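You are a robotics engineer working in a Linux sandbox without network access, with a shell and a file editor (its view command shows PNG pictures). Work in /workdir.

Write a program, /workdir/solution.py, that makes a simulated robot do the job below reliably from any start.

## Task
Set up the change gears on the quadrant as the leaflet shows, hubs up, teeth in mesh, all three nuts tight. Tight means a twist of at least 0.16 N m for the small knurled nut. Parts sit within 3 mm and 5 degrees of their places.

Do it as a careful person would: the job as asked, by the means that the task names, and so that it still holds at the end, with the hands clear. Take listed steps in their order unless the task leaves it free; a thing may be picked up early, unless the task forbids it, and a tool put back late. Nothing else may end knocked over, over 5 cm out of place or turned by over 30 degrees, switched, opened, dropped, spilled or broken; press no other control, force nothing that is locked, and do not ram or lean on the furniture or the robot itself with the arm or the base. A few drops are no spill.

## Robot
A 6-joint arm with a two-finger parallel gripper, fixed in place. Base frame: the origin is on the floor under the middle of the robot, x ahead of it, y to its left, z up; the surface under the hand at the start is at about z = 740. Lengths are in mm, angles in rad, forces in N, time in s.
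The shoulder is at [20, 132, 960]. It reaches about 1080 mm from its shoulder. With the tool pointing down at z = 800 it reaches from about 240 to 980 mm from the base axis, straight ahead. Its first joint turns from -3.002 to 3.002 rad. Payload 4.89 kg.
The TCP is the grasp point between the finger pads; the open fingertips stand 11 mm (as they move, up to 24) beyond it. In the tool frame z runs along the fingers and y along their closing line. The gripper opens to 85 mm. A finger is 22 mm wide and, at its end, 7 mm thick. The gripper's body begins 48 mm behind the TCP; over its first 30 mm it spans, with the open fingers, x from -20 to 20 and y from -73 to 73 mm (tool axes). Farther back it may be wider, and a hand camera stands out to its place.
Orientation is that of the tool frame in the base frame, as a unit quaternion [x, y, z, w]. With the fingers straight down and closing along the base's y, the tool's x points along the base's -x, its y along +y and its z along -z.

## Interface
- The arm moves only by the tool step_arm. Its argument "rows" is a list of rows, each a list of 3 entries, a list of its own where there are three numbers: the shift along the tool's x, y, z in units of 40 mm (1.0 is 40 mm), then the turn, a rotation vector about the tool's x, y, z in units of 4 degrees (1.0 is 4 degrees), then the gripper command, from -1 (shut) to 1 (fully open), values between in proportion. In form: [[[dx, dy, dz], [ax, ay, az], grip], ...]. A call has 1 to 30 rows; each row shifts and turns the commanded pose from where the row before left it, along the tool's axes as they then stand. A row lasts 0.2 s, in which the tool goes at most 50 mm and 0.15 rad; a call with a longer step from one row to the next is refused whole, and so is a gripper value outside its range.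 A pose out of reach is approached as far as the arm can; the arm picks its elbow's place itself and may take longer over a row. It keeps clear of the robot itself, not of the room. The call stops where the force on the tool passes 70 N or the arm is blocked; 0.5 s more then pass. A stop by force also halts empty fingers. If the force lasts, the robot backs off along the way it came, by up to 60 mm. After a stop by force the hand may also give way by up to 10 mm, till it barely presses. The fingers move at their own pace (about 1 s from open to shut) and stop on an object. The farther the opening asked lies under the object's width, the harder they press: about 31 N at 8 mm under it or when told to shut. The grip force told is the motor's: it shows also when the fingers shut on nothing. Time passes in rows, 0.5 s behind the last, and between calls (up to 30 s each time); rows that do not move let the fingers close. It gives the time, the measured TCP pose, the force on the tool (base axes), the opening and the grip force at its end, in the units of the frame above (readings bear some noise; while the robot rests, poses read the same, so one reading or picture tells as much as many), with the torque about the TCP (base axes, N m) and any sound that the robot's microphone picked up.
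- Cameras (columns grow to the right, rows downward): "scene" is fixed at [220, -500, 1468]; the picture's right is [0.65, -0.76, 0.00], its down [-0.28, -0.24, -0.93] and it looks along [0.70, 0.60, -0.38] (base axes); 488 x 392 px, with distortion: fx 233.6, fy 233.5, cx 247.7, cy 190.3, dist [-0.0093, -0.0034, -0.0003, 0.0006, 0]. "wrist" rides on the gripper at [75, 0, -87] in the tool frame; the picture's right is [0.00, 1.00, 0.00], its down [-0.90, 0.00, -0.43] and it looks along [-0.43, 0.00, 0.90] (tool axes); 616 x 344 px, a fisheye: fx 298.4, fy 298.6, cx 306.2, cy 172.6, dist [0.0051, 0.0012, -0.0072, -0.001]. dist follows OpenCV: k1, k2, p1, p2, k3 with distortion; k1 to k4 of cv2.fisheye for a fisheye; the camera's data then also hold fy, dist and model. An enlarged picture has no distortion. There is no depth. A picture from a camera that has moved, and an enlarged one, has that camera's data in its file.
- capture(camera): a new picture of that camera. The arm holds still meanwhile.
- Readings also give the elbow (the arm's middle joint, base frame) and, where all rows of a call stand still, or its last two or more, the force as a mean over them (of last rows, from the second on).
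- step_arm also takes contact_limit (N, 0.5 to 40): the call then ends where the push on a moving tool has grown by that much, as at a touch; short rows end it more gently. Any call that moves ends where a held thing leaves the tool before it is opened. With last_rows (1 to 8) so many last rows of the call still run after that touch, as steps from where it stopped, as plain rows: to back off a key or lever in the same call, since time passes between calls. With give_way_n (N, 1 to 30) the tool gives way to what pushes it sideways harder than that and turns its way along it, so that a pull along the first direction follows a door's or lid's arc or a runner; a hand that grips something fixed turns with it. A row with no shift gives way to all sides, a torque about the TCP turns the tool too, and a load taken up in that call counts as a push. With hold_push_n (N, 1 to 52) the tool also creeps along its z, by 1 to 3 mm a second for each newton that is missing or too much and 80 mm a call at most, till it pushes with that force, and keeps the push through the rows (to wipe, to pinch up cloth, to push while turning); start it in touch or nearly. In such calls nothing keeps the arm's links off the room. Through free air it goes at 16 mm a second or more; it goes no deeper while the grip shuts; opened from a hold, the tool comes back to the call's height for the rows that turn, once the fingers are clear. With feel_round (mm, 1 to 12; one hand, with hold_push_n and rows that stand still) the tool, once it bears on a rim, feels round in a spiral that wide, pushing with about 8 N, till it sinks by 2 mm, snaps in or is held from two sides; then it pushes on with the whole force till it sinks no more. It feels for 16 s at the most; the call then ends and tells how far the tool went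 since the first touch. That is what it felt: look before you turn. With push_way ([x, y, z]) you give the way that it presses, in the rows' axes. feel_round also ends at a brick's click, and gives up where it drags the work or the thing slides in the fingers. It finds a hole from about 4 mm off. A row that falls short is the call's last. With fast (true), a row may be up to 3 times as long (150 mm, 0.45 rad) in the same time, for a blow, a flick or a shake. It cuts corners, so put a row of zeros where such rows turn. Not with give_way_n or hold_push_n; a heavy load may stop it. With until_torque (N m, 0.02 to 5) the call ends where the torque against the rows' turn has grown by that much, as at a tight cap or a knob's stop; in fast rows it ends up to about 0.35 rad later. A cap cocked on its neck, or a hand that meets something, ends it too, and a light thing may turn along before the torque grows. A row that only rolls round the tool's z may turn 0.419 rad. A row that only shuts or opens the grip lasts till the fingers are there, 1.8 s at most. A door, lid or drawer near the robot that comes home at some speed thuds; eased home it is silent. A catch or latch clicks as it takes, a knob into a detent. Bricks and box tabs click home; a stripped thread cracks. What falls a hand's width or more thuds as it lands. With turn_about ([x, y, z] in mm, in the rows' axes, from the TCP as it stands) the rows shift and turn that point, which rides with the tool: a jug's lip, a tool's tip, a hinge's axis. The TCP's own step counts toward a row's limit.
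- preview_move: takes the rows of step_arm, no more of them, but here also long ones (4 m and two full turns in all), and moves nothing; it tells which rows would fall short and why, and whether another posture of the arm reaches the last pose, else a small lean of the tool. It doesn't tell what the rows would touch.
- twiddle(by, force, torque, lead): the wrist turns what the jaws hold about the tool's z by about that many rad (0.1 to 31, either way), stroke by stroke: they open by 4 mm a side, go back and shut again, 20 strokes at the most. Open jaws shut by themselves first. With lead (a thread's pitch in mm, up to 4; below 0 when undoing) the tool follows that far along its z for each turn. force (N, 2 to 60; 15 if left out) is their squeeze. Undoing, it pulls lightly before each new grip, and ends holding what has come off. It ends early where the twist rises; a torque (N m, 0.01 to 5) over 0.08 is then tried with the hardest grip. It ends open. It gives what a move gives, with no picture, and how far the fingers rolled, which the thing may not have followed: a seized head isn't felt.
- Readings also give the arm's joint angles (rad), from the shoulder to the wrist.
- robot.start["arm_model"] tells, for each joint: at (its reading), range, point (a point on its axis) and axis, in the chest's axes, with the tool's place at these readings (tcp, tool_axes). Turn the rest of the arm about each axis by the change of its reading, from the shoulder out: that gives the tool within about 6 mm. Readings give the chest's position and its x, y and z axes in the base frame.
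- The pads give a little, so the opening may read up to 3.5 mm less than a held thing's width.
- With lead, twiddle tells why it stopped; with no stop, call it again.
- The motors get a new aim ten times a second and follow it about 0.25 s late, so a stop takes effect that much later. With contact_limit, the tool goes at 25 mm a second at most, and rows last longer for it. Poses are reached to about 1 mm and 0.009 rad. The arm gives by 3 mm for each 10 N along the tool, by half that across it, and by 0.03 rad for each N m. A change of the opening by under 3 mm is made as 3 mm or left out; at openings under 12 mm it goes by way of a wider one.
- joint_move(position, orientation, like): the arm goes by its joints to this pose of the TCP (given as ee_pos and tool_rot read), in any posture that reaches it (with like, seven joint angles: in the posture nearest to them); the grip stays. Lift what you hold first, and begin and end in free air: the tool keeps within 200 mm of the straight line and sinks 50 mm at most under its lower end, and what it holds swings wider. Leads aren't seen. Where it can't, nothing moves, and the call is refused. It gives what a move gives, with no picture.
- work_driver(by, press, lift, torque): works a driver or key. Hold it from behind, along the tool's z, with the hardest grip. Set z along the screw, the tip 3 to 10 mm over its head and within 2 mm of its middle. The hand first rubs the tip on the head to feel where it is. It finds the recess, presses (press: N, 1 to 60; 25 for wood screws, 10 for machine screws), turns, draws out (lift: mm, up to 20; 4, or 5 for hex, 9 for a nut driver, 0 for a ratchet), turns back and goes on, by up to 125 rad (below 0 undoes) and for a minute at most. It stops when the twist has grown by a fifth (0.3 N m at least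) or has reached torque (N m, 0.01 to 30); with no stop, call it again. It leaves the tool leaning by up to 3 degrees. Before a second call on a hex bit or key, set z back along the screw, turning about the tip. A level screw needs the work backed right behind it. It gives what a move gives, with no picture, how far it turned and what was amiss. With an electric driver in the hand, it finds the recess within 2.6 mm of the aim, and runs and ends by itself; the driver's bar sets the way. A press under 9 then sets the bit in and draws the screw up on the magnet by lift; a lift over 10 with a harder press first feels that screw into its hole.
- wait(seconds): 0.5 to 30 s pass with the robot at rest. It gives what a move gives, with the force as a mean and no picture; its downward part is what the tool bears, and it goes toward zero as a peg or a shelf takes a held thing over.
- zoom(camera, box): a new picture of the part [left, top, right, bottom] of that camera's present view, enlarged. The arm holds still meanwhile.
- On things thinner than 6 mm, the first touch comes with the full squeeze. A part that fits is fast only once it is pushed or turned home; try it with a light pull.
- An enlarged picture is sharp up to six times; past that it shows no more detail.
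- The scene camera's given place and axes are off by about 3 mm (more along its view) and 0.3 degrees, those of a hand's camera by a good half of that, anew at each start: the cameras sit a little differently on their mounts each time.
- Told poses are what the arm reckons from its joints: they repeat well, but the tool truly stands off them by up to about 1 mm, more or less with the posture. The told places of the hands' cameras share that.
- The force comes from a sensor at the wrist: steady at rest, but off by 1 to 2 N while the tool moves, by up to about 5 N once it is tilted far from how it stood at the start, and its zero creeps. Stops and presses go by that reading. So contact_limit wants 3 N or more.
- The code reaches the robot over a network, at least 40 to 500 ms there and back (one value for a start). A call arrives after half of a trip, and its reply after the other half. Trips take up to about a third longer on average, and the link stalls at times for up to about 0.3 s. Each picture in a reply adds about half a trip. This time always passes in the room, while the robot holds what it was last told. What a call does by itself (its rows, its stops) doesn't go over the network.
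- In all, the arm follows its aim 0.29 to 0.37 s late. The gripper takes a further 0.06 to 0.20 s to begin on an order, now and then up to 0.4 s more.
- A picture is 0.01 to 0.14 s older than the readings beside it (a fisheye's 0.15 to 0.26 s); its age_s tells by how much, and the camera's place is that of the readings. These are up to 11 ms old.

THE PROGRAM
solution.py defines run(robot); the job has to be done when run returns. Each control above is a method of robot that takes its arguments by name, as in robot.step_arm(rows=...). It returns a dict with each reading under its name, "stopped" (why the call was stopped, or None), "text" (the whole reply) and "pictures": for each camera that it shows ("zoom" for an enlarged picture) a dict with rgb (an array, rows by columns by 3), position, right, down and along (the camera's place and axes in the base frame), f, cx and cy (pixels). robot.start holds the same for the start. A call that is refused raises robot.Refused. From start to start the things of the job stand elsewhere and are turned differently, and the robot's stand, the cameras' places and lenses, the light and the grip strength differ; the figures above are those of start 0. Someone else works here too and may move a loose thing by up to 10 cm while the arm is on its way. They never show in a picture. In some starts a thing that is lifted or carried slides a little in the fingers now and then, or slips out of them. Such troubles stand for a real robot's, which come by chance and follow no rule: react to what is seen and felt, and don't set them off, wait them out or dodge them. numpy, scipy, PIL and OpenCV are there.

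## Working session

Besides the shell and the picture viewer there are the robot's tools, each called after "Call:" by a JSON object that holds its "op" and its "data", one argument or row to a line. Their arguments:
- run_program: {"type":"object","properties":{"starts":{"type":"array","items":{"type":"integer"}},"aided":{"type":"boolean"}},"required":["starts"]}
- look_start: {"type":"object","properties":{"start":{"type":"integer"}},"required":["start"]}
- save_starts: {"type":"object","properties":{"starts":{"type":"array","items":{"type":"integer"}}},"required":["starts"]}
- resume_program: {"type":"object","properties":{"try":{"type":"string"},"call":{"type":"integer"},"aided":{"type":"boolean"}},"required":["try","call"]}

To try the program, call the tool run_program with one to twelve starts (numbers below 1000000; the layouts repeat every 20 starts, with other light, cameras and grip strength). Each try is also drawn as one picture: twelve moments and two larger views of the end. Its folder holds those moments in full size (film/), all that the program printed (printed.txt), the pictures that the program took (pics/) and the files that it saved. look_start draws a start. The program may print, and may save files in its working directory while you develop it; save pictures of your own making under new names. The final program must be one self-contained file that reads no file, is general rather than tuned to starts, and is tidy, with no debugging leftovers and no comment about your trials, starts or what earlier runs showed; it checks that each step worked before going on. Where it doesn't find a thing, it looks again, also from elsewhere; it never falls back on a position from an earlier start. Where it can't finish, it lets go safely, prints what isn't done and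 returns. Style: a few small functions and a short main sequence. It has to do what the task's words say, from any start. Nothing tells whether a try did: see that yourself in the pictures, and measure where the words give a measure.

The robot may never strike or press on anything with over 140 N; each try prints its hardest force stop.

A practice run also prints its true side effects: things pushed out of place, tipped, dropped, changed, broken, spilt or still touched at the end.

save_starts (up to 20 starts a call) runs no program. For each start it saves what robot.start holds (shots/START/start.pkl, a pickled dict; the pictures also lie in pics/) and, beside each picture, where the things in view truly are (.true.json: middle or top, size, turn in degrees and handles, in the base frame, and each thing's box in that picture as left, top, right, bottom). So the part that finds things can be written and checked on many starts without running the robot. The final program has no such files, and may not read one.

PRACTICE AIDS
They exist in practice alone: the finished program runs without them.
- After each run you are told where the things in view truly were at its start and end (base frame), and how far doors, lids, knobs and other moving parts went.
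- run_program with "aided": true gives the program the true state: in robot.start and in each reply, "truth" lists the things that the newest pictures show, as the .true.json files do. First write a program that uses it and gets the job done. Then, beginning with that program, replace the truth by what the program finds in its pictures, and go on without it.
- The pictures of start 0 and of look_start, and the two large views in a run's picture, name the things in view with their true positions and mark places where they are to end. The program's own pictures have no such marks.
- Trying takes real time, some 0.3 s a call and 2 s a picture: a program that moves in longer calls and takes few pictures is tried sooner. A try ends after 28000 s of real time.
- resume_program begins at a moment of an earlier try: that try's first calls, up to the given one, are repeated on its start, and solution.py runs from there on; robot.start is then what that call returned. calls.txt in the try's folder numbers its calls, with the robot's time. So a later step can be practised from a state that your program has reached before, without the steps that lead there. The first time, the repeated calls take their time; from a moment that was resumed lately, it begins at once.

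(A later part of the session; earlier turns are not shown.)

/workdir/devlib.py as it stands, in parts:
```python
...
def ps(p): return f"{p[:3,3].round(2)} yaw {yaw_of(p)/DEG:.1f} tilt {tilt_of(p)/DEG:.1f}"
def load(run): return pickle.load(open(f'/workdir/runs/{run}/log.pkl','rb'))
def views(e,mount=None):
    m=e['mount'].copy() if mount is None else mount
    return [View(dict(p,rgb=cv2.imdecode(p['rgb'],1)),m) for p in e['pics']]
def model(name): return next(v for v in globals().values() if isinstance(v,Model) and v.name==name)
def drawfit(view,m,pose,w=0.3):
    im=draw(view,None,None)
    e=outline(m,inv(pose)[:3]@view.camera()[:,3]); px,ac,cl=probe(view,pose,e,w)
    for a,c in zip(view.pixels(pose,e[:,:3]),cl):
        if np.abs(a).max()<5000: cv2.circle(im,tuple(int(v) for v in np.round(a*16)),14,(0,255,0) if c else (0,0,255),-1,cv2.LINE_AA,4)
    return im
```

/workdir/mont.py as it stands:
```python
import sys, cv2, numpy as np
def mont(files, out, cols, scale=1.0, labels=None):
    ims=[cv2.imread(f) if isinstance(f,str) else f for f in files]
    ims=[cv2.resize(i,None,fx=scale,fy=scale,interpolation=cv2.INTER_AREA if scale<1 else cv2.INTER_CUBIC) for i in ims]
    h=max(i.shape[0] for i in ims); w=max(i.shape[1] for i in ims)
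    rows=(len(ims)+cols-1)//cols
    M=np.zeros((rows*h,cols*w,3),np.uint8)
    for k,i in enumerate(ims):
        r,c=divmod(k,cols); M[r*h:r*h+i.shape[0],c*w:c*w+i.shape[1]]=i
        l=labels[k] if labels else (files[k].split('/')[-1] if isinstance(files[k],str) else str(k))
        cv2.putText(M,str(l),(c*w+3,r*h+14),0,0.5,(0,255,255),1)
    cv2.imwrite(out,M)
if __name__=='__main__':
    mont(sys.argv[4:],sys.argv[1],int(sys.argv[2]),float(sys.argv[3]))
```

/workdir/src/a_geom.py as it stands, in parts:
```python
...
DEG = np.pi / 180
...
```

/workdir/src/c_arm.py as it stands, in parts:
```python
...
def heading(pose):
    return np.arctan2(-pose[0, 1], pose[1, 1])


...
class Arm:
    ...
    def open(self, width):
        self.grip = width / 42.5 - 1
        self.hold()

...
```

```bash
cd /workdir && cat src/c_arm.py src/d_find.py src/e_hand.py
```

```text
# ---------------------------------------------------------------- arm

BASE = np.array([60.0, 0.0, 960.0])    # where the first two joint axes cross
FLIP = frame(turn=(0, np.pi, 0))
TIPS = 23.4                            # fingertips beyond the TCP while they hold a part


class Trouble(Exception):
    """A step did not work."""


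def tool(position, yaw, lean=0.0):
    """Fingers down, the camera behind them as seen along yaw; lean tips the fingers forward."""
    return upright(position, yaw) @ frame(turn=(0, -lean, 0)) @ FLIP


def heading(pose):
    return np.arctan2(-pose[0, 1], pose[1, 1])


def raised(pose, height):
    return frame((0, 0, height)) @ pose


def bearing(point):
    """The first joint's angle with the wrist over this point."""
    x, y = point[:2] - BASE[:2]
    return np.arctan2(y, x) - np.arcsin(133 / max(np.hypot(x, y), 134))


def reachable(pose):
    wrist = apply(pose, (0, 0, -242))
    side = apply(upright((0, 0, 0), bearing(wrist)), (0, 1, 0))
    link = np.cross(pose[:3, 2], side)
    stretch = norm(wrist - BASE - 133 * side - 100 * link / norm(link))
    return 250 < stretch < 806 and abs(wrap(heading(pose) - bearing(wrist))) < 165 * DEG


class Arm:
    """Moves the tool between poses; aim is the commanded pose, pose the measured one."""

    def __init__(self, robot):
        self.robot, self.grip, self.mount = robot, 1.0, np.zeros(7)
        self.aim = self.note(robot.start)
        start = robot.start["pictures"]["wrist"]
        self.lens, self.eye = start, inv(self.pose) @ View(start, self.mount).told

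    def note(self, reply):
        self.reply, self.width = reply, reply["gripper_width"]
        self.pose = frame(reply["ee_pos"], Rotation.from_quat(reply["tool_rot"]).as_rotvec())
        return self.pose

    def rows(self, start, end, step):
        shift = end[:3, 3] - start[:3, 3]
        turn = Rotation.from_matrix(start[:3, :3].T @ end[:3, :3]).as_rotvec()
        count = int(max(norm(shift) / step, norm(turn) / min(0.14, 0.01 * step)) + 1)
        return [[(shift @ (start @ frame(turn=turn * k / count))[:3, :3] / count / 40).tolist(),
                 (turn / count / (4 * DEG)).tolist(), self.grip] for k in range(count)]

    def move(self, *poses, step=40.0, **options):
        """Goes through the poses, step mm a row; tells whether it got to the last one."""
        rows = [row for a, b in zip((self.aim, *poses), poses) for row in self.rows(a, b, step)]
        rows += [] if options else [[[0, 0, 0], [0, 0, 0], self.grip]] * 2
        for k in range(0, len(rows), 30):
            self.note(self.robot.step_arm(rows=rows[k:k + 30], **options))
            if self.reply["stopped"]:
                break
        arrived = not self.reply["stopped"] and norm((self.pose - poses[-1])[:3, 3]) < 2.5
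        self.aim = poses[-1] if arrived else self.pose
        return arrived

    def hold(self, count=2, **options):
        self.note(self.robot.step_arm(rows=[[[0, 0, 0], [0, 0, 0], self.grip]] * count, **options))

    def open(self, width):
        self.grip = width / 42.5 - 1
        self.hold()

    def travel(self, goal, floor, step=40.0):
        """Goes to the goal with the TCP no lower than floor on the way, never across the wrist's stop."""
        start, end = (raised(pose, max(0, floor - pose[2, 3])) for pose in (self.aim, goal))
        yaws = [bearing(pose[:3, 3]) + wrap(heading(pose) - bearing(pose[:3, 3])) for pose in (start, end)]
        way = [start, end, goal]
        if abs(yaws[1] - yaws[0]) > 2.5:
            way.insert(1, tool((start + end)[:3, 3] / 2, np.mean(yaws)))
        return self.move(*way, step=step)

    def look(self, point, radius):
        """An enlarged picture of a ball about the point."""
        local = apply(inv(self.pose @ self.eye), point)
        middle, half = project(self.lens, local), self.lens["f"] * radius / norm(local)
        size = np.tile(self.lens["rgb"].shape[1::-1], 2)
        box = np.clip(np.r_[middle - half, middle + half], 0, size).round().astype(int)
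        return View(self.robot.zoom(camera="wrist", box=box.tolist())["pictures"]["zoom"], self.mount)


# ---------------------------------------------------------------- finding things

Thing = namedtuple("Thing", "model pose score", defaults=[1.0])
PARTS = [BROWN, BLACK, STEEL, BRONZE, SLEEVE, NUT]
BENCH_Z = 740.0
FLAT = (1.5, 1.5, 0.5, 0.002, 0.002, 0.05)    # how far a search may be off for a thing that lies flat


class Bench:
    """What is known of the quadrant and the parts."""

    def __init__(self, quadrant):
        self.quadrant, self.loose, self.fitted = quadrant, [], []
        self.z, self.front = quadrant[2, 3], yaw_of(quadrant) + np.pi / 2
        self.clear_z = self.z + 135    # a carried part passes over the studs

    def stud(self, index, height):
        return apply(self.quadrant, (*STUDS[index][:2], height))


def watch(arm, point, distance, radius, yaw, floor, slant=18 * DEG):
    """Takes the camera to the point and looks; where the arm is short, it looks more obliquely."""
    for lean in np.arange(0, 50, 5) * DEG:
        pose = tool(point, yaw if lean < 12 * DEG else bearing(point), lean)
        pose = pose @ frame(distance * np.array([np.sin(slant), 0, -np.cos(slant)]) - arm.eye[:3, 3])
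        if reachable(pose) and reachable(raised(pose, max(0, floor - pose[2, 3]))):
            arm.travel(pose, floor)
            return arm.look(point, radius)
    raise Trouble("a place is too far away to look at")


def touch(arm, point):
    """Feels the height of a small top with the shut fingers."""
    pose = tool(point + (0, 0, TIPS), bearing(point))
    arm.open(3)
    arm.travel(raised(pose, 8), pose[2, 3] + 30)
    if arm.move(raised(pose, -8), step=1, contact_limit=3):
        raise Trouble("the middle stud was not felt")
    height = arm.pose[2, 3] - TIPS
    arm.move(raised(pose, 40))
    arm.open(85)
    return height


def find_quadrant(arm):
    """Finds the quadrant, and from several views of it how the camera really sits on the hand."""
    for azimuth in np.array([-15, 25, -50, 60, -85]) * DEG:
        arm.travel(tool(apply(upright(BASE, azimuth), (500, 0, 140)), azimuth, 8 * DEG), BENCH_Z + 300)
        view = View(arm.robot.capture(camera="wrist")["pictures"]["wrist"], arm.mount)
        plane = upright((*apply(view.camera(), (0, 0, 480))[:2], BENCH_Z))
        score, pose = search(view, QUADRANT, plane, 380, 0.4, np.arange(0, 360, 4) * DEG)[0]
        if score < 0.38:
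            continue
        middle = apply(pose, (0, -8, 35))
        views = [watch(arm, middle, 250, 112, bearing(middle), BENCH_Z + 170)]
        yaws = yaw_of(pose) + np.add.outer([0, 180], np.arange(-5, 6)).ravel() * DEG
        score, pose = search(views[0], QUADRANT, upright(pose[:3, 3]), 20, 1.2, yaws)[0]
        if score < 0.45:
            continue
        views = [watch(arm, apply(pose, (x, y, tip - 25)), 175, 55, bearing(middle) + turn * DEG, BENCH_Z + 130,
                       slant * DEG)
                 for turn, slant in ((-110, 18), (0, 28), (110, 18)) for x, y, _, tip in STUDS]
        share, pose = fit(views, QUADRANT, pose, (3, 3, 3, 0.001, 0.001, 0.02), 5, calibrate=True)
        if share > 0.35:
            pose = raised(pose, touch(arm, apply(pose, (0, 0, STUDS[1][3]))) - STUDS[1][3] - pose[2, 3])
            return fit(views, QUADRANT, pose, (2, 2, 0.1, 0.001, 0.001, 0.01), 3, calibrate=True)[1]
    raise Trouble("the quadrant was not found")


def gap(things, points):
    """The least distance in plan between the points and whatever stands about as high or higher."""
    gaps = [99.0]
    for thing in things:
        x, y, z = np.atleast_2d(apply(inv(thing.pose), points)).T
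        gaps += [np.where(z < top + 4, np.hypot(x - a, y - b) - radius, 99).min()
                 for a, b, radius, _, top in thing.model.solids]
        if thing.model is QUADRANT:
            gaps.append(np.where(z < 28, np.maximum(abs(x) - 105, abs(y + 8) - 42), 99).min())
    return min(gaps)


def scan(arm, bench, point):
    """Looks at the bench round the point and notes anew which parts lie there."""
    plane = upright((*point[:2], bench.z), bench.front)
    view = watch(arm, plane[:3, 3], 400, 175, bench.front, bench.clear_z + 60, 16 * DEG)
    found = [old for old in bench.loose if abs(apply(inv(plane), old.pose[:3, 3])).max() > 125]
    found += [Thing(model, pose, score) for model in PARTS for score, pose in search(view, model, plane, 135, 2.0)
              if score > (0.45 if model.order else 0.55)]
    bench.loose = []
    for thing in sorted(found, key=lambda thing: (not thing.model.order, -thing.score)):
        if gap([Thing(QUADRANT, bench.quadrant), *bench.loose], thing.pose[:3, 3]) > 8:
            bench.loose.append(thing)


def survey(arm, bench, wanted):
    """Scans the bench from the quadrant outwards until all the wanted parts are known."""
    for x, y in [(x, y) for x in (-120, 120, -360, 360, -600, 600) for y in (-125, 115)]:
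        names = [thing.model.name for thing in bench.loose]
        if all(names.count(model.name) >= sum(other is model for other in wanted) for model in wanted):
            return
        try:
            scan(arm, bench, apply(bench.quadrant, (x, y, 0)))
        except Trouble:
            continue


def inspect(arm, bench, model, guess, spread=FLAT):
    """The exact pose of a part that stands near the guess, key and all, or None if it is not there.

    It must show at one place from two sides, which a printed picture does not.
    """
    views, pose = [], guess
    for swing in (70 * DEG, 0):
        views.append(watch(arm, apply(pose, (0, 0, 15)), 195, radius_of(model) + 20,
                           bench.front + swing, bench.clear_z))
        score, pose = search(views[-1], model, pose, 3 if swing == 0 else 12, 3)[0]
        if score < 0.42:
            return None
    pose = fit(views, model, pose, spread)[1]
    if model.key is None:
        return pose
    turns = np.linspace(0, 2 * np.pi, model.order or 120, endpoint=False)
    for swing in (-110 * DEG, 130 * DEG, None):
        scores = sum(key_scores(view, model, pose, turns) for view in views)
        best = turns[scores.argmax()]
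        print('   key', round((yaw_of(pose)+best)/DEG), scores.max().round(2), scores[abs(wrap(turns - best)) > 30 * DEG].max().round(2))
        if swing is None or scores.max() > 0.25 + scores[abs(wrap(turns - best)) > 30 * DEG].max():
            return pose @ upright((0, 0, 0), best)
        views.append(watch(arm, apply(pose, (0, 0, 15)), 195, 35, bench.front + swing, bench.clear_z))


# ---------------------------------------------------------------- handling

PLAY = 14    # how much wider than a part the fingers open


def hand_points(pose, width):
    """Corners of the fingers, their links, the gripper's body and the camera."""
    corners = [(11, width / 2, TIPS), (11, width / 2 + 7, TIPS), (0, width / 2 + 7, TIPS),
               (13, width / 2 + 20, TIPS - 25), (0, width / 2 + 20, TIPS - 25),
               (15, width / 2 + 32, TIPS - 45), (0, width / 2 + 32, TIPS - 45), (20, 70, -45)]
    points = [(x * a, y * b, z) for x, y, z in corners for a in (-1, 1) for b in (-1, 1)]
    return apply(pose, points + [(x, y, -65) for x in (60, 85, 110) for y in (-40, -20, 0, 20, 40)])


def grip_pose(thing, yaw, lean):
    """The tool's pose that has the part between the pads, the lowest corner of the fingers at grip height."""
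    pose = tool(apply(thing.pose, (0, 0, thing.model.grip[1])), yaw, lean)
    back = min(6, 20 * lean)
    return raised(pose, (11 - back) * np.sin(lean)) @ frame((-back, 0, -TIPS))


def choose_grip(bench, thing, dislike):
    """The upright grip with room for the hand and the least dislike of its yaw, else a leaning one."""
    others = [Thing(QUADRANT, bench.quadrant), *bench.fitted,
              *(other for other in bench.loose if norm((other.pose - thing.pose)[:3, 3]) > 20)]
    grips = [(bench.front + turn * DEG, 0) for turn in range(-90, 91, 5)]
    grips += [(bearing(thing.pose[:3, 3]) + turn * DEG, lean * DEG)
              for turn in range(-20, 21, 10) for lean in range(6, 46, 3)]
    options = []
    for yaw, lean in grips:
        pose = grip_pose(thing, yaw, lean)
        if reachable(pose) and reachable(raised(pose, 50)):
            room = gap(others, hand_points(pose, thing.model.grip[0] + PLAY))
            cost = max(0, 8 - room) + (20 + 10 * lean if lean else dislike(yaw)) + abs(wrap(yaw - bench.front))
            options.append((cost, yaw, lean))
    if not options:
        raise Trouble(f"the {thing.model.name} is out of reach")
    return grip_pose(thing, *min(options)[1:])


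def holds(arm, model):
    return abs(arm.width - model.grip[0] + 1) < 4


def pick(arm, bench, thing, grip):
    """Takes the part up; gives its pose in the hand."""
    arm.open(thing.model.grip[0] + PLAY)
    arm.travel(raised(grip, 45), 0)
    if not arm.move(grip, step=5, contact_limit=6):
        raise Trouble("the fingers met something")
    arm.open(0)
    if not holds(arm, thing.model):
        raise Trouble("the grip missed")
    held = inv(arm.pose) @ thing.pose
    arm.move(raised(grip, 45), step=15)
    return held


def in_hand(arm, model, held):
    """Measures how the part sits between the fingers."""
    guess = arm.pose @ held
    view = arm.look(apply(guess, (0, 0, model.solids[0][4] / 2)), max(radius_of(model) + 8, 30))
    score, pose = search(view, model, guess, 6, 4, np.arange(-2, 3) * DEG if model.order else None)[0]
    share, pose = fit([view], model, pose, (1.5, 1.5, 1.0, 0.02, 0.02, 0.03))
    print('   moved in hand', (inv(guess) @ pose)[:3, 3], Rotation.from_matrix((inv(guess) @ pose)[:3, :3]).as_rotvec() / DEG, 'in tool', (inv(arm.pose) @ pose)[:3, 3])
    return inv(arm.pose) @ pose


def meshing_yaw(model, position, mate, near):
    """The yaw closest to near at which the gear's teeth fall between those of its mate."""
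    x, y = position[:2] - mate.pose[:2, 3]
    line = np.arctan2(y, x)
    yaw = line + np.pi + (np.pi - mate.model.order * (yaw_of(mate.pose) - line)) / model.order
    return near + wrap(yaw - near, 2 * np.pi / model.order)
```

```bash
cd /workdir && cat exp2.py dev_tail.py devlib.py; ls runs; ls runs/008_start40 | head -20
```

```text
def run(robot):
    arm = Arm(robot)
    bench = Bench(find_quadrant(arm))
    survey(arm, bench, [SLEEVE, STEEL, BLACK, BRONZE, BROWN, NUT, NUT, NUT])
    for t in bench.loose: print(t.model.name, t.pose[:3,3].round())
    done = {}
    for model, stud, seat, key, mate in [(SLEEVE,1,24,None,None),(STEEL,0,28,None,None),(BLACK,1,28,SLEEVE,STEEL),(BRONZE,1,50,BLACK,None),(BROWN,2,50,None,BRONZE),(NUT,0,50.5,None,None)]:
        print('=====', model.name)
        t = next(t for t in bench.loose if t.model is model)
        bench.loose = [o for o in bench.loose if o is not t]
        t = Thing(model, inspect(arm, bench, model, t.pose))
        grip = choose_grip(bench, t, (lambda y: 5*abs(np.sin(y-yaw_of(t.pose)))) if model is SLEEVE else (lambda y: 0))
        held = pick(arm, bench, t, grip)
        yaw = yaw_of(done[key.name].pose) if key else yaw_of(tool((0,0,0), bench.front) @ held)
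        pos = bench.stud(stud, seat)
        final = meshing_yaw(model, pos, done[mate.name], yaw) if mate else yaw
        if not key: yaw = final
        tip = STUDS[stud][3]
        arm.travel(upright(bench.stud(stud, tip + 12), yaw) @ inv(held), bench.clear_z, 25)
        held = in_hand(arm, model, held)
        if model is NUT:
            robot.zoom(camera='scene', box=[120,220,200,300])
            arm.move(upright(bench.stud(stud, tip + 3), yaw) @ inv(held), step=5)
            arm.move(upright(bench.stud(stud, tip - 6), yaw) @ inv(held), step=1, contact_limit=4)
            print('   height', apply(inv(bench.quadrant), (arm.pose @ held)[:3,3]))
            for k in range(5):
                arm.note(robot.twiddle(by=25, force=15, torque=0.25, lead=1.25))
                print('   height', apply(inv(bench.quadrant), (arm.pose @ held)[:3,3]))
                arm.look(bench.stud(stud, tip-5), 30)
            return
        arm.move(upright(bench.stud(stud, tip + 3), yaw) @ inv(held), step=5)
        ok = True
        for h, y in [(seat + 13, yaw), (seat + 12, final), (seat - 3, final)]:
            ok = arm.move(upright(bench.stud(stud, h), y) @ inv(held), step=2, contact_limit=8)
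            print('   height', apply(inv(bench.quadrant), (arm.pose @ held)[:3,3]))
            if not ok: break
        arm.open(model.grip[0] + 10)
        arm.move(raised(arm.aim, 60), step=15)
        p = inspect(arm, bench, model, upright(pos, final), (1,1,2,.002,.002,.05))
        print('   seated', apply(inv(bench.quadrant), p[:3,3]), (yaw_of(p)-final)/DEG)
        done[model.name] = Thing(model, p)


# ================= development only
import pickle as _pk, time as _tm
np.set_printoptions(precision=2, suppress=True, linewidth=200)
_LOG = []
def _ps(p): return f"{p[:3,3].round(2)} yaw {yaw_of(p)/DEG:.1f} tilt {tilt_of(p)/DEG:.1f}"
def _pic(v):
    d = dict(v.picture); d['rgb'] = cv2.imencode('.jpg', d['rgb'], [1, 97])[1]; return d
_fit, _search, _note = fit, search, Arm.note
def fit(views, model, guess, spread, window=1.2, calibrate=False):
    s, p = _fit(views, model, guess, spread, window, calibrate)
    _LOG.append(dict(kind='fit', pics=[_pic(v) for v in views], model=model.name, guess=guess, pose=p, spread=spread, mount=views[0].mount.copy(), truth=_STATE.get('truth'), tool=_STATE['arm'].pose))
    print(f"  fit#{len(_LOG)-1} {model.name} {s:.2f} {_ps(p)}", views[0].mount if calibrate else '')
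    return s, p
def search(view, model, plane, reach, scale, yaws=None):
    pk = _search(view, model, plane, reach, scale, yaws)
    if reach > 100 and model.name == 'nut':
        _LOG.append(dict(kind='scan', pics=[_pic(view)], plane=plane, mount=view.mount.copy(), truth=_STATE.get('truth')))
    if reach < 100 or model is QUADRANT: print(f"  search {model.name}", [round(float(a[0]), 2) for a in pk[:3]], pk[0][1][:3, 3].round())
    return pk
_STATE = {}
class _Spy:
    def __init__(s, robot): s._r = robot; s.start = robot.start; s.Refused = robot.Refused; s.n = 0
    def __getattr__(s, name):
        def call(**kw):
            r = getattr(s._r, name)(**kw); s.n += 1
            if r.get('truth'): _STATE['truth'] = r['truth']
            o = {k: v for k, v in kw.items() if k not in ('rows', 'camera', 'box')}
            if 'ee_pos' in r and (o or r['stopped'] or r['grasp_force'] > 3 or 'sound' in r['text']):
                extra = [l for l in r['text'].split('\n') if not l.startswith(('t:', 'ee_pos', 'tool_rot', 'wrist_force', 'ft_torque', 'gripper_w', 'grasp_f', 'joint', 'elbow', 'chest'))]
                print(f" [{s.n}] t{r['t']} {name} {o} p{r['ee_pos']} F{r['wrist_force']} M{r['ft_torque']} w{r['gripper_width']} g{r['grasp_force']}", ' | '.join(extra).replace('the force on the tool changed by as much as was asked; the commanded pose now lies on the row\'s line, as far along as the tool got', 'TOUCH'))
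            return r
        return call
_init = Arm.__init__
def _init2(self, robot): _STATE['arm'] = self; _init(self, robot)
Arm.__init__ = _init2
_run = run
def run(robot):
    try: _run(_Spy(robot))
    finally: _pk.dump(_LOG, open('log.pkl', 'wb')); print('cpu', round(_tm.process_time()))
import glob,pickle,sys,time,os
for f in sorted(glob.glob('/workdir/src/[a-z]_*.py')): exec(compile(open(f).read(),f,'exec'))
from mont import mont
np.set_printoptions(precision=2,suppress=True,linewidth=200)
def draw(view,model,pose,im=None,col=(0,255,0),up=1):
    if im is None:
        im=np.clip(255*(view.picture['rgb'][...,::-1]/255.)**0.7,0,255).astype(np.uint8).copy()
        if up>1: im=cv2.resize(im,None,fx=up,fy=up,interpolation=cv2.INTER_CUBIC)
    if model is None or pose is None: return im
    e=outline(model,inv(pose)[:3]@view.camera()[:,3])
    if model.key is not None: e=np.vstack([e,model.key])
    for a in (view.pixels(pose,e[:,:3])+.5)*up-.5:
        if np.abs(a).max()<5000: cv2.circle(im,tuple(int(v) for v in np.round(a*16)),14,col,-1,cv2.LINE_AA,4)
    return im
def ps(p): return f"{p[:3,3].round(2)} yaw {yaw_of(p)/DEG:.1f} tilt {tilt_of(p)/DEG:.1f}"
def load(run): return pickle.load(open(f'/workdir/runs/{run}/log.pkl','rb'))
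def views(e,mount=None):
    m=e['mount'].copy() if mount is None else mount
    return [View(dict(p,rgb=cv2.imdecode(p['rgb'],1)),m) for p in e['pics']]
def model(name): return next(v for v in globals().values() if isinstance(v,Model) and v.name==name)
def drawfit(view,m,pose,w=0.3):
    im=draw(view,None,None)
    e=outline(m,inv(pose)[:3]@view.camera()[:,3]); px,ac,cl=probe(view,pose,e,w)
    for a,c in zip(view.pixels(pose,e[:,:3]),cl):
        if np.abs(a).max()<5000: cv2.circle(im,tuple(int(v) for v in np.round(a*16)),14,(0,255,0) if c else (0,0,255),-1,cv2.LINE_AA,4)
    return im
002_start0
003_start0
004_start0
005_start20
005_start21
005_start22
005_start23
005_start24
005_start25
005_start26
005_start27
005_start28
005_start29
006_start40
006_start41
006_start46
007_start40
008_start40
calls.txt
film
film.png
log.pkl
pics
printed.txt
solution.py
```

```bash
cd /workdir && cat runs/008_start40/printed.txt | cut -c1-260
```

```text
  search quadrant [0.36, 0.29, 0.28] [1013.   85.  740.]
  search quadrant [0.63, 0.33, 0.33] [589. 308. 740.]
  search quadrant [0.73] [589. 312. 740.]
  fit#0 quadrant 0.47 [589.48 310.7  738.29] yaw -90.0 tilt 0.0 [-0.77 -1.03 -2.74 -3.81  0.78  2.01  0.15]
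 [27] t76.5 step_arm {'contact_limit': 3} p[589.5, 310.7, 850.9] F[0.6, -0.5, 0.2] M[0.08, 0.06, 0.02] w2.9 g0.1 stopped in row 8: TOUCH
  fit#1 quadrant 0.47 [589.47 310.69 740.5 ] yaw -90.0 tilt 0.1 [-0.77 -0.16 -4.78 -4.18  0.77  2.07  0.45]
steel gear [749. 426. 740.]
bronze gear [549. 143. 740.]
brown gear [441. 612. 740.]
black gear [697. 169. 740.]
nut [651.  39. 740.]
nut [699.  32. 740.]
nut [474. 113. 740.]
sleeve [557. 532. 740.]
===== sleeve
  search sleeve [0.88, 0.16, 0.09] [557. 532. 740.]
  search sleeve [0.83] [557. 532. 740.]
  fit#10 sleeve 0.74 [556.38 531.41 741.44] yaw 0.0 tilt 0.1 
   key 219 1.54 0.66
 [52] t156.1 step_arm {'contact_limit': 6} p[556.6, 532.4, 788.5] F[0.3, -0.5, -0.2] M[0.08, 0.04, 0.03] w32.3 g0.1 
 [53] t157.8 step_arm {} p[556.6, 532.3, 788.6] F[0.3, 0.0, 0.1] M[-0.03, 0.05, 0.02] w18.0 g36.1 mean force: [0.22, -0.23, 0.19]
 [54] t159.8 step_arm {} p[556.5, 532.5, 833.3] F[-0.1, -0.2, -0.9] M[0.03, -0.01, 0.0] w18.0 g35.9 mean force: [0.08, -0.15, -0.88]
 [55] t163.5 step_arm {} p[590.5, 311.7, 886.4] F[0.5, 0.1, -0.9] M[-0.03, 0.09, 0.0] w18.0 g35.6 mean force: [0.55, -0.32, -0.95]
  search sleeve [0.74] [589. 313. 839.]
  fit#11 sleeve 0.77 [588.95 313.15 839.08] yaw 179.5 tilt 0.7 
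   moved in hand [ 0.73 -1.57 -0.17] [-0.28  0.04  0.  ] in tool [ 1.65  0.51 47.34]
 [57] t165.6 step_arm {} p[591.4, 310.6, 878.1] F[0.2, -0.6, -1.1] M[0.08, 0.03, 0.02] w18.0 g35.5 mean force: [0.27, -0.52, -1.13]
 [58] t171.8 step_arm {'contact_limit': 8} p[591.2, 310.2, 824.6] F[-1.0, -3.7, 0.8] M[-0.21, 0.06, 0.02] w18.0 g35.9 
   height [-0.28  0.06 36.77]
 [59] t172.9 step_arm {'contact_limit': 8} p[591.3, 310.3, 823.0] F[-0.8, -3.8, 0.7] M[-0.18, 0.06, 0.03] w18.0 g35.5 
   height [-0.48  0.16 35.17]
 [60] t175.4 step_arm {'contact_limit': 8} p[591.1, 310.2, 812.4] F[-0.1, -0.4, 0.3] M[-0.07, -0.02, 0.02] w18.0 g35.6 stopped in row 8: TOUCH
   height [-0.29  0.06 24.57]
  search sleeve [0.71, 0.05] [590. 311. 764.]
  search sleeve [0.69] [590. 311. 764.]
  fit#12 sleeve 0.70 [589.68 311.07 764.45] yaw 179.3 tilt 0.0 
   key 179 1.45 1.08
   seated [-0.37  0.19 23.95] -0.04280817176985693
===== steel gear
  search steel gear [0.61] [748. 427. 740.]
  search steel gear [0.6] [748. 426. 740.]
  fit#13 steel gear 0.77 [748.   426.41 741.01] yaw 4.8 tilt 0.1 
 [73] t201.1 step_arm {'contact_limit': 6} p[748.5, 427.4, 777.3] F[0.2, 0.1, -0.2] M[-0.03, 0.02, 0.02] w44.0 g0.1 
 [74] t202.7 step_arm {} p[748.4, 427.4, 777.3] F[0.7, -0.1, 0.1] M[0.02, 0.08, 0.02] w29.7 g36.1 mean force: [0.44, -0.17, 0.21]
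 [75] t204.8 step_arm {} p[748.3, 427.4, 821.9] F[0.3, -0.2, -2.3] M[0.02, 0.03, -0.02] w29.7 g35.3 mean force: [0.23, -0.46, -2.16]
 [76] t208.5 step_arm {} p[570.1, 369.7, 853.6] F[0.5, 0.0, -1.9] M[-0.02, 0.05, 0.02] w29.7 g35.4 mean force: [0.63, 0.08, -2.25]
  search steel gear [0.61] [570. 371. 817.]
  fit#14 steel gear 0.74 [569.84 370.71 817.05] yaw 6.0 tilt 0.5 
   moved in hand [ 0.28  1.69 -0.27] [0.04 0.06 0.61] in tool [ 0.11  0.28 36.57]
 [78] t210.6 step_arm {} p[570.1, 367.8, 844.8] F[0.3, -0.2, -1.7] M[0.03, 0.05, 0.03] w29.7 g35.3 mean force: [0.49, -0.29, -2.02]
 [79] t214.0 step_arm {'contact_limit': 8} p[570.0, 367.4, 826.9] F[-0.3, -1.3, -0.9] M[-0.2, 0.0, 0.01] w29.7 g35.7 stopped in row 13: TOUCH
   height [-57.41 -19.81  49.87]
  search steel gear [0.82] [569. 367. 768.]
  search steel gear [0.69] [570. 368. 768.]
  fit#15 steel gear 0.83 [569.01 367.34 769.51] yaw 9.5 tilt 0.0 
   seated [-56.65 -20.46  29.04] 4.453003610213931
===== black gear
  search black gear [0.59] [697. 170. 740.]
  search black gear [0.66] [697. 170. 740.]
  fit#16 black gear 0.76 [696.64 169.92 741.32] yaw 4.3 tilt 0.1 
   key 24 1.88 0.42
 [92] t239.5 step_arm {'contact_limit': 6} p[696.6, 170.8, 775.2] F[-0.3, 0.3, 0.0] M[-0.05, -0.03, 0.03] w44.4 g0.1 
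 [93] t241.2 step_arm {} p[696.5, 170.9, 775.2] F[-0.4, -0.2, 0.3] M[-0.07, -0.03, 0.0] w29.7 g35.9 mean force: [-0.14, 0.16, 0.22]
 [94] t243.3 step_arm {} p[696.1, 170.6, 820.4] F[0.5, 0.1, -4.1] M[-0.03, 0.06, 0.0] w29.7 g36.0 mean force: [0.54, 0.15, -3.81]
 [95] t249.4 step_arm {} p[588.9, 309.6, 872.7] F[-0.4, 0.0, -3.6] M[0.01, -0.06, 0.02] w29.7 g35.5 mean force: [-0.4, -0.02, -3.63]
  search black gear [0.65] [588. 311. 839.]
  fit#17 black gear 0.75 [587.46 310.69 838.64] yaw 179.1 tilt 0.4 
   moved in hand [ 1.87  0.08 -0.17] [-0.1  -0.21 -0.07] in tool [-1.61 -0.34 34.06]
 [97] t251.7 step_arm {} p[590.2, 309.8, 863.7] F[0.1, -0.3, -3.5] M[0.03, 0.0, 0.04] w29.7 g35.8 mean force: [0.22, -0.36, -3.55]
 [98] t257.6 step_arm {'contact_limit': 8} p[590.6, 309.9, 813.3] F[0.2, -0.1, -2.9] M[-0.01, -0.01, 0.02] w29.7 g35.9 
   height [-0.28 -0.33 38.75]
 [99] t259.1 step_arm {'contact_limit': 8} p[590.5, 309.9, 813.2] F[0.8, 0.2, -3.3] M[-0.03, 0.12, 0.02] w29.7 g35.7 
   height [-0.16 -0.21 38.64]
 [100] t261.6 step_arm {'contact_limit': 8} p[590.5, 310.1, 803.4] F[0.9, -0.1, -3.1] M[-0.02, 0.06, 0.03] w29.7 g35.7 stopped in row 8: TOUCH
   height [-0.3  -0.22 28.83]
  search black gear [0.76] [589. 311. 768.]
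  search black gear [0.74] [589. 311. 768.]
  fit#18 black gear 0.77 [589.27 311.06 769.16] yaw -178.3 tilt 0.0 
   key -178 1.9 1.43
   seated [-0.36 -0.22 28.67] -360.1073832586198
===== bronze gear
  search bronze gear [0.78] [548. 143. 740.]
  search bronze gear [0.84] [548. 143. 740.]
  fit#19 bronze gear 0.86 [547.91 143.1  740.98] yaw 13.6 tilt 0.1 
   key 32 1.99 0.65
 [113] t287.6 step_arm {'contact_limit': 6} p[547.6, 142.3, 776.3] F[0.7, 0.3, 0.0] M[-0.03, 0.11, 0.02] w44.4 g0.0 
 [114] t289.4 step_arm {} p[547.5, 142.8, 776.3] F[1.0, -0.4, 0.2] M[0.01, 0.15, 0.02] w29.9 g36.3 mean force: [0.72, 0.01, 0.19]
 [115] t291.5 step_arm {} p[548.0, 142.9, 821.7] F[0.5, 0.0, -1.5] M[-0.01, 0.08, 0.0] w29.9 g36.3 mean force: [0.39, 0.07, -1.42]
 [116] t297.6 step_arm {} p[589.2, 310.2, 874.2] F[0.4, -0.8, -1.4] M[0.1, 0.05, 0.0] w29.9 g36.2 mean force: [0.31, -0.83, -1.37]
  search bronze gear [0.62] [587. 311. 839.]
  fit#20 bronze gear 0.71 [587.3  311.31 839.05] yaw -178.4 tilt 0.3 
   moved in hand [ 1.04 -1.05  0.15] [ 0.09  0.62 -0.01] in tool [-2.07 -0.06 35.16]
 [118] t299.7 step_arm {} p[591.0, 308.9, 865.4] F[0.7, -0.1, -1.4] M[0.01, 0.1, 0.01] w29.9 g35.9 mean force: [0.69, 0.02, -1.47]
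 [119] t303.4 step_arm {'contact_limit': 8} p[591.1, 309.5, 839.2] F[4.4, 0.8, -0.2] M[-0.07, -0.03, 0.01] w29.9 g35.5 
   height [ 0.15 -0.47 63.56]
 [120] t304.5 step_arm {'contact_limit': 8} p[591.4, 309.5, 837.5] F[1.0, 0.6, -1.3] M[-0.04, -0.09, 0.02] w29.9 g36.1 
   height [ 0.11 -0.3  61.87]
 [121] t306.9 step_arm {'contact_limit': 8} p[591.4, 309.6, 826.2] F[1.6, 1.7, 6.3] M[0.03, -0.01, 0.02] w29.9 g35.9 
   height [-0.01 -0.07 50.56]
  search bronze gear [0.77] [589. 311. 790.]
  search bronze gear [0.73] [590. 310. 790.]
  fit#21 bronze gear 0.82 [589.06 310.57 791.63] yaw -178.3 tilt 0.1 
   key -178 2.0 0.5
   seated [ 0.15 -0.44 51.14] 0.051912577917141454
===== brown gear
  search brown gear [0.84] [441. 612. 740.]
  search brown gear [0.77] [441. 612. 740.]
  fit#22 brown gear 0.80 [440.66 612.23 741.11] yaw 0.4 tilt 0.0 
 [134] t333.6 step_arm {'contact_limit': 6} p[439.6, 610.8, 776.9] F[0.2, 0.1, -0.4] M[0.0, 0.03, 0.03] w44.0 g0.1 
 [135] t335.7 step_arm {} p[439.6, 610.9, 776.9] F[0.2, -0.2, -0.2] M[0.03, 0.03, 0.03] w0.0 g25.8 mean force: [0.12, -0.03, -0.32]
cpu 61
Traceback (most recent call last):
  File "solution.py", line 659, in run
    try: _run(_Spy(robot))
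         ~~~~^^^^^^^^^^^^^
  File "solution.py", line 591, in run
    held = pick(arm, bench, t, grip)
  File "solution.py", line 556, in pick
    raise Trouble("the grip missed")
<run_path>.Trouble: the grip missed
```

View /workdir/runs/008_start40/film.png

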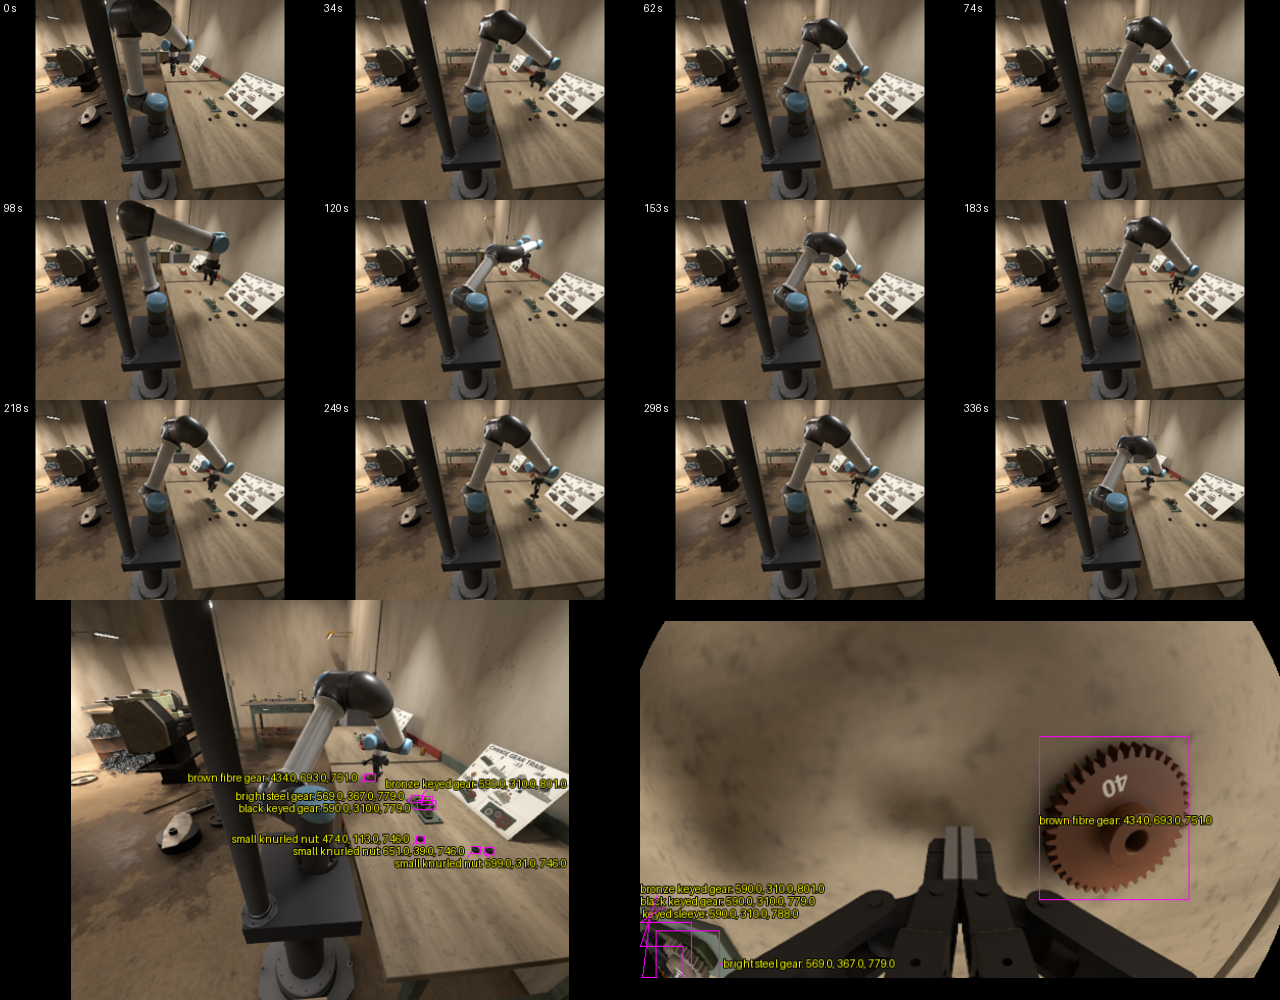

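```bash
cd /workdir && cat > t2.py <<'E'
from devlib import *
L=load('008_start40')
print(L[10]['truth'][:2])
for i,e in enumerate(L):
    if e['kind']!='fit' or not e['truth']: continue
    key={'sleeve':'sleeve','steel gear':'steel','black gear':'black','bronze gear':'bronze','brown gear':'brown','quadrant':'quadrant'}[e['model']]
    t=[t for t in e['truth'] if key in t['name']]
    print(i,e['model'],ps(e['pose']),'head',round(heading(e['tool'])/DEG),[{k:v for k,v in a.items() if k in('middle','top','turn','turn_deg','yaw')} for a in t])
E
python3 t2.py
```

```text
[{'name': 'keyed sleeve', 'centre': [557.0, 531.0, 764.0], 'size': [28.0, 28.0, 48.0], 'yaw': -141.0, 'tilt': 0, 'foot_top_z': [740.0, 788.0]}, {'name': 'bright steel gear', 'centre': [748.0, 425.0, 751.0], 'size': [52.0, 52.0, 22.0], 'yaw': -160.0, 'tilt': 0, 'foot_top_z': [740.0, 762.0]}]
0 quadrant [589.48 310.7  738.29] yaw -90.0 tilt 0.0 head 128 []
1 quadrant [589.47 310.69 740.5 ] yaw -90.0 tilt 0.1 head 18 []
10 sleeve [556.38 531.41 741.44] yaw 0.0 tilt 0.1 head 0 [{'yaw': -141.0}]
11 sleeve [588.95 313.15 839.08] yaw 179.5 tilt 0.7 head 0 [{'yaw': 180.0}]
12 sleeve [589.68 311.07 764.45] yaw 179.3 tilt 0.0 head 0 [{'yaw': 179.0}]
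13 steel gear [748.   426.41 741.01] yaw 4.8 tilt 0.1 head 0 [{'yaw': -160.0}]
14 steel gear [569.84 370.71 817.05] yaw 6.0 tilt 0.5 head 0 [{'yaw': -159.0}]
15 steel gear [569.01 367.34 769.51] yaw 9.5 tilt 0.0 head 0 [{'yaw': -156.0}]
16 black gear [696.64 169.92 741.32] yaw 4.3 tilt 0.1 head 0 [{'yaw': 24.0}]
17 black gear [587.46 310.69 838.64] yaw 179.1 tilt 0.4 head 155 [{'yaw': 179.0}]
18 black gear [589.27 311.06 769.16] yaw -178.3 tilt 0.0 head 0 [{'yaw': -178.0}]
19 bronze gear [547.91 143.1  740.98] yaw 13.6 tilt 0.1 head 0 [{'yaw': 32.0}]
20 bronze gear [587.3  311.31 839.05] yaw -178.4 tilt 0.3 head 150 [{'yaw': -178.0}]
21 bronze gear [589.06 310.57 791.63] yaw -178.3 tilt 0.1 head 0 [{'yaw': -178.0}]
22 brown gear [440.66 612.23 741.11] yaw 0.4 tilt 0.0 head 0 [{'yaw': -63.0}]
```

```bash
cd /workdir && cat > t2.py <<'E'
from devlib import *
L=load('008_start40')
for i,e in enumerate(L):
    if e['kind']!='fit': continue
    v=views(e)[-1]
    m=inv(e['tool'])@v.told
    print(i,e['model'],m[:3,3],Rotation.from_matrix(m[:3,:3]).as_rotvec()/DEG, v.picture.get('age_s'))
print(v.picture.keys())
ims=[]
for i in (11,14,17,20):
    e=L[i]; ims.append(drawfit(views(e)[0],model(e['model']),e['pose']))
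mont(ims,2,'v/a.png') if False else None
import inspect as I
print(open('mont.py').read())
h=max(i.shape[0] for i in ims); w=max(i.shape[1] for i in ims)
ims=[cv2.copyMakeBorder(i,0,h-i.shape[0],0,w-i.shape[1],0) for i in ims]
cv2.imwrite('v/a.png',np.vstack([np.hstack(ims[:2]),np.hstack(ims[2:])]))
E
python3 t2.py
```

```text
0 quadrant [ 73.93   0.37 -87.07] [-20.1  -20.04  88.41] 0.184
1 quadrant [ 16.46 -96.44 -79.59] [-25.09   4.73 -20.03] 0.184
10 sleeve [ 75.88   0.52 -87.75] [-19.94 -19.93  88.3 ] 0.183
11 sleeve [ 75.83   0.75 -87.56] [-19.9  -19.95  88.3 ] 0.172
12 sleeve [ 76.05   0.81 -87.7 ] [-19.97 -19.83  88.33] 0.198
13 steel gear [ 75.95   0.7  -87.3 ] [-20.01 -20.01  88.35] 0.197
14 steel gear [ 75.75   0.51 -87.61] [-20.   -20.    88.37] 0.196
15 steel gear [ 75.7    0.3  -87.61] [-19.94 -19.86  88.39] 0.179
16 black gear [ 75.47   0.33 -87.85] [-19.94 -19.89  88.32] 0.198
17 black gear [ 74.21  -0.28 -87.52] [-20.11 -20.04  88.37] 0.195
18 black gear [ 75.67   0.53 -87.45] [-20.01 -19.9   88.34] 0.185
19 bronze gear [ 75.93   0.43 -87.65] [-20.09 -19.94  88.24] 0.168
20 bronze gear [ 74.22  -0.13 -87.69] [-20.04 -19.89  88.39] 0.174
21 bronze gear [ 75.77   0.18 -87.65] [-19.99 -19.9   88.32] 0.167
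22 brown gear [ 75.85   0.68 -87.4 ] [-19.92 -19.98  88.33] 0.179
dict_keys(['position', 'right', 'down', 'along', 'f', 'cx', 'cy', 'age_s', 'rgb'])
import sys, cv2, numpy as np
def mont(files, out, cols, scale=1.0, labels=None):
    ims=[cv2.imread(f) if isinstance(f,str) else f for f in files]
    ims=[cv2.resize(i,None,fx=scale,fy=scale,interpolation=cv2.INTER_AREA if scale<1 else cv2.INTER_CUBIC) for i in ims]
    h=max(i.shape[0] for i in ims); w=max(i.shape[1] for i in ims)
    rows=(len(ims)+cols-1)//cols
    M=np.zeros((rows*h,cols*w,3),np.uint8)
    for k,i in enumerate(ims):
        r,c=divmod(k,cols); M[r*h:r*h+i.shape[0],c*w:c*w+i.shape[1]]=i
        l=labels[k] if labels else (files[k].split('/')[-1] if isinstance(files[k],str) else str(k))
        cv2.putText(M,str(l),(c*w+3,r*h+14),0,0.5,(0,255,255),1)
    cv2.imwrite(out,M)
if __name__=='__main__':
    mont(sys.argv[4:],sys.argv[1],int(sys.argv[2]),float(sys.argv[3]))
```

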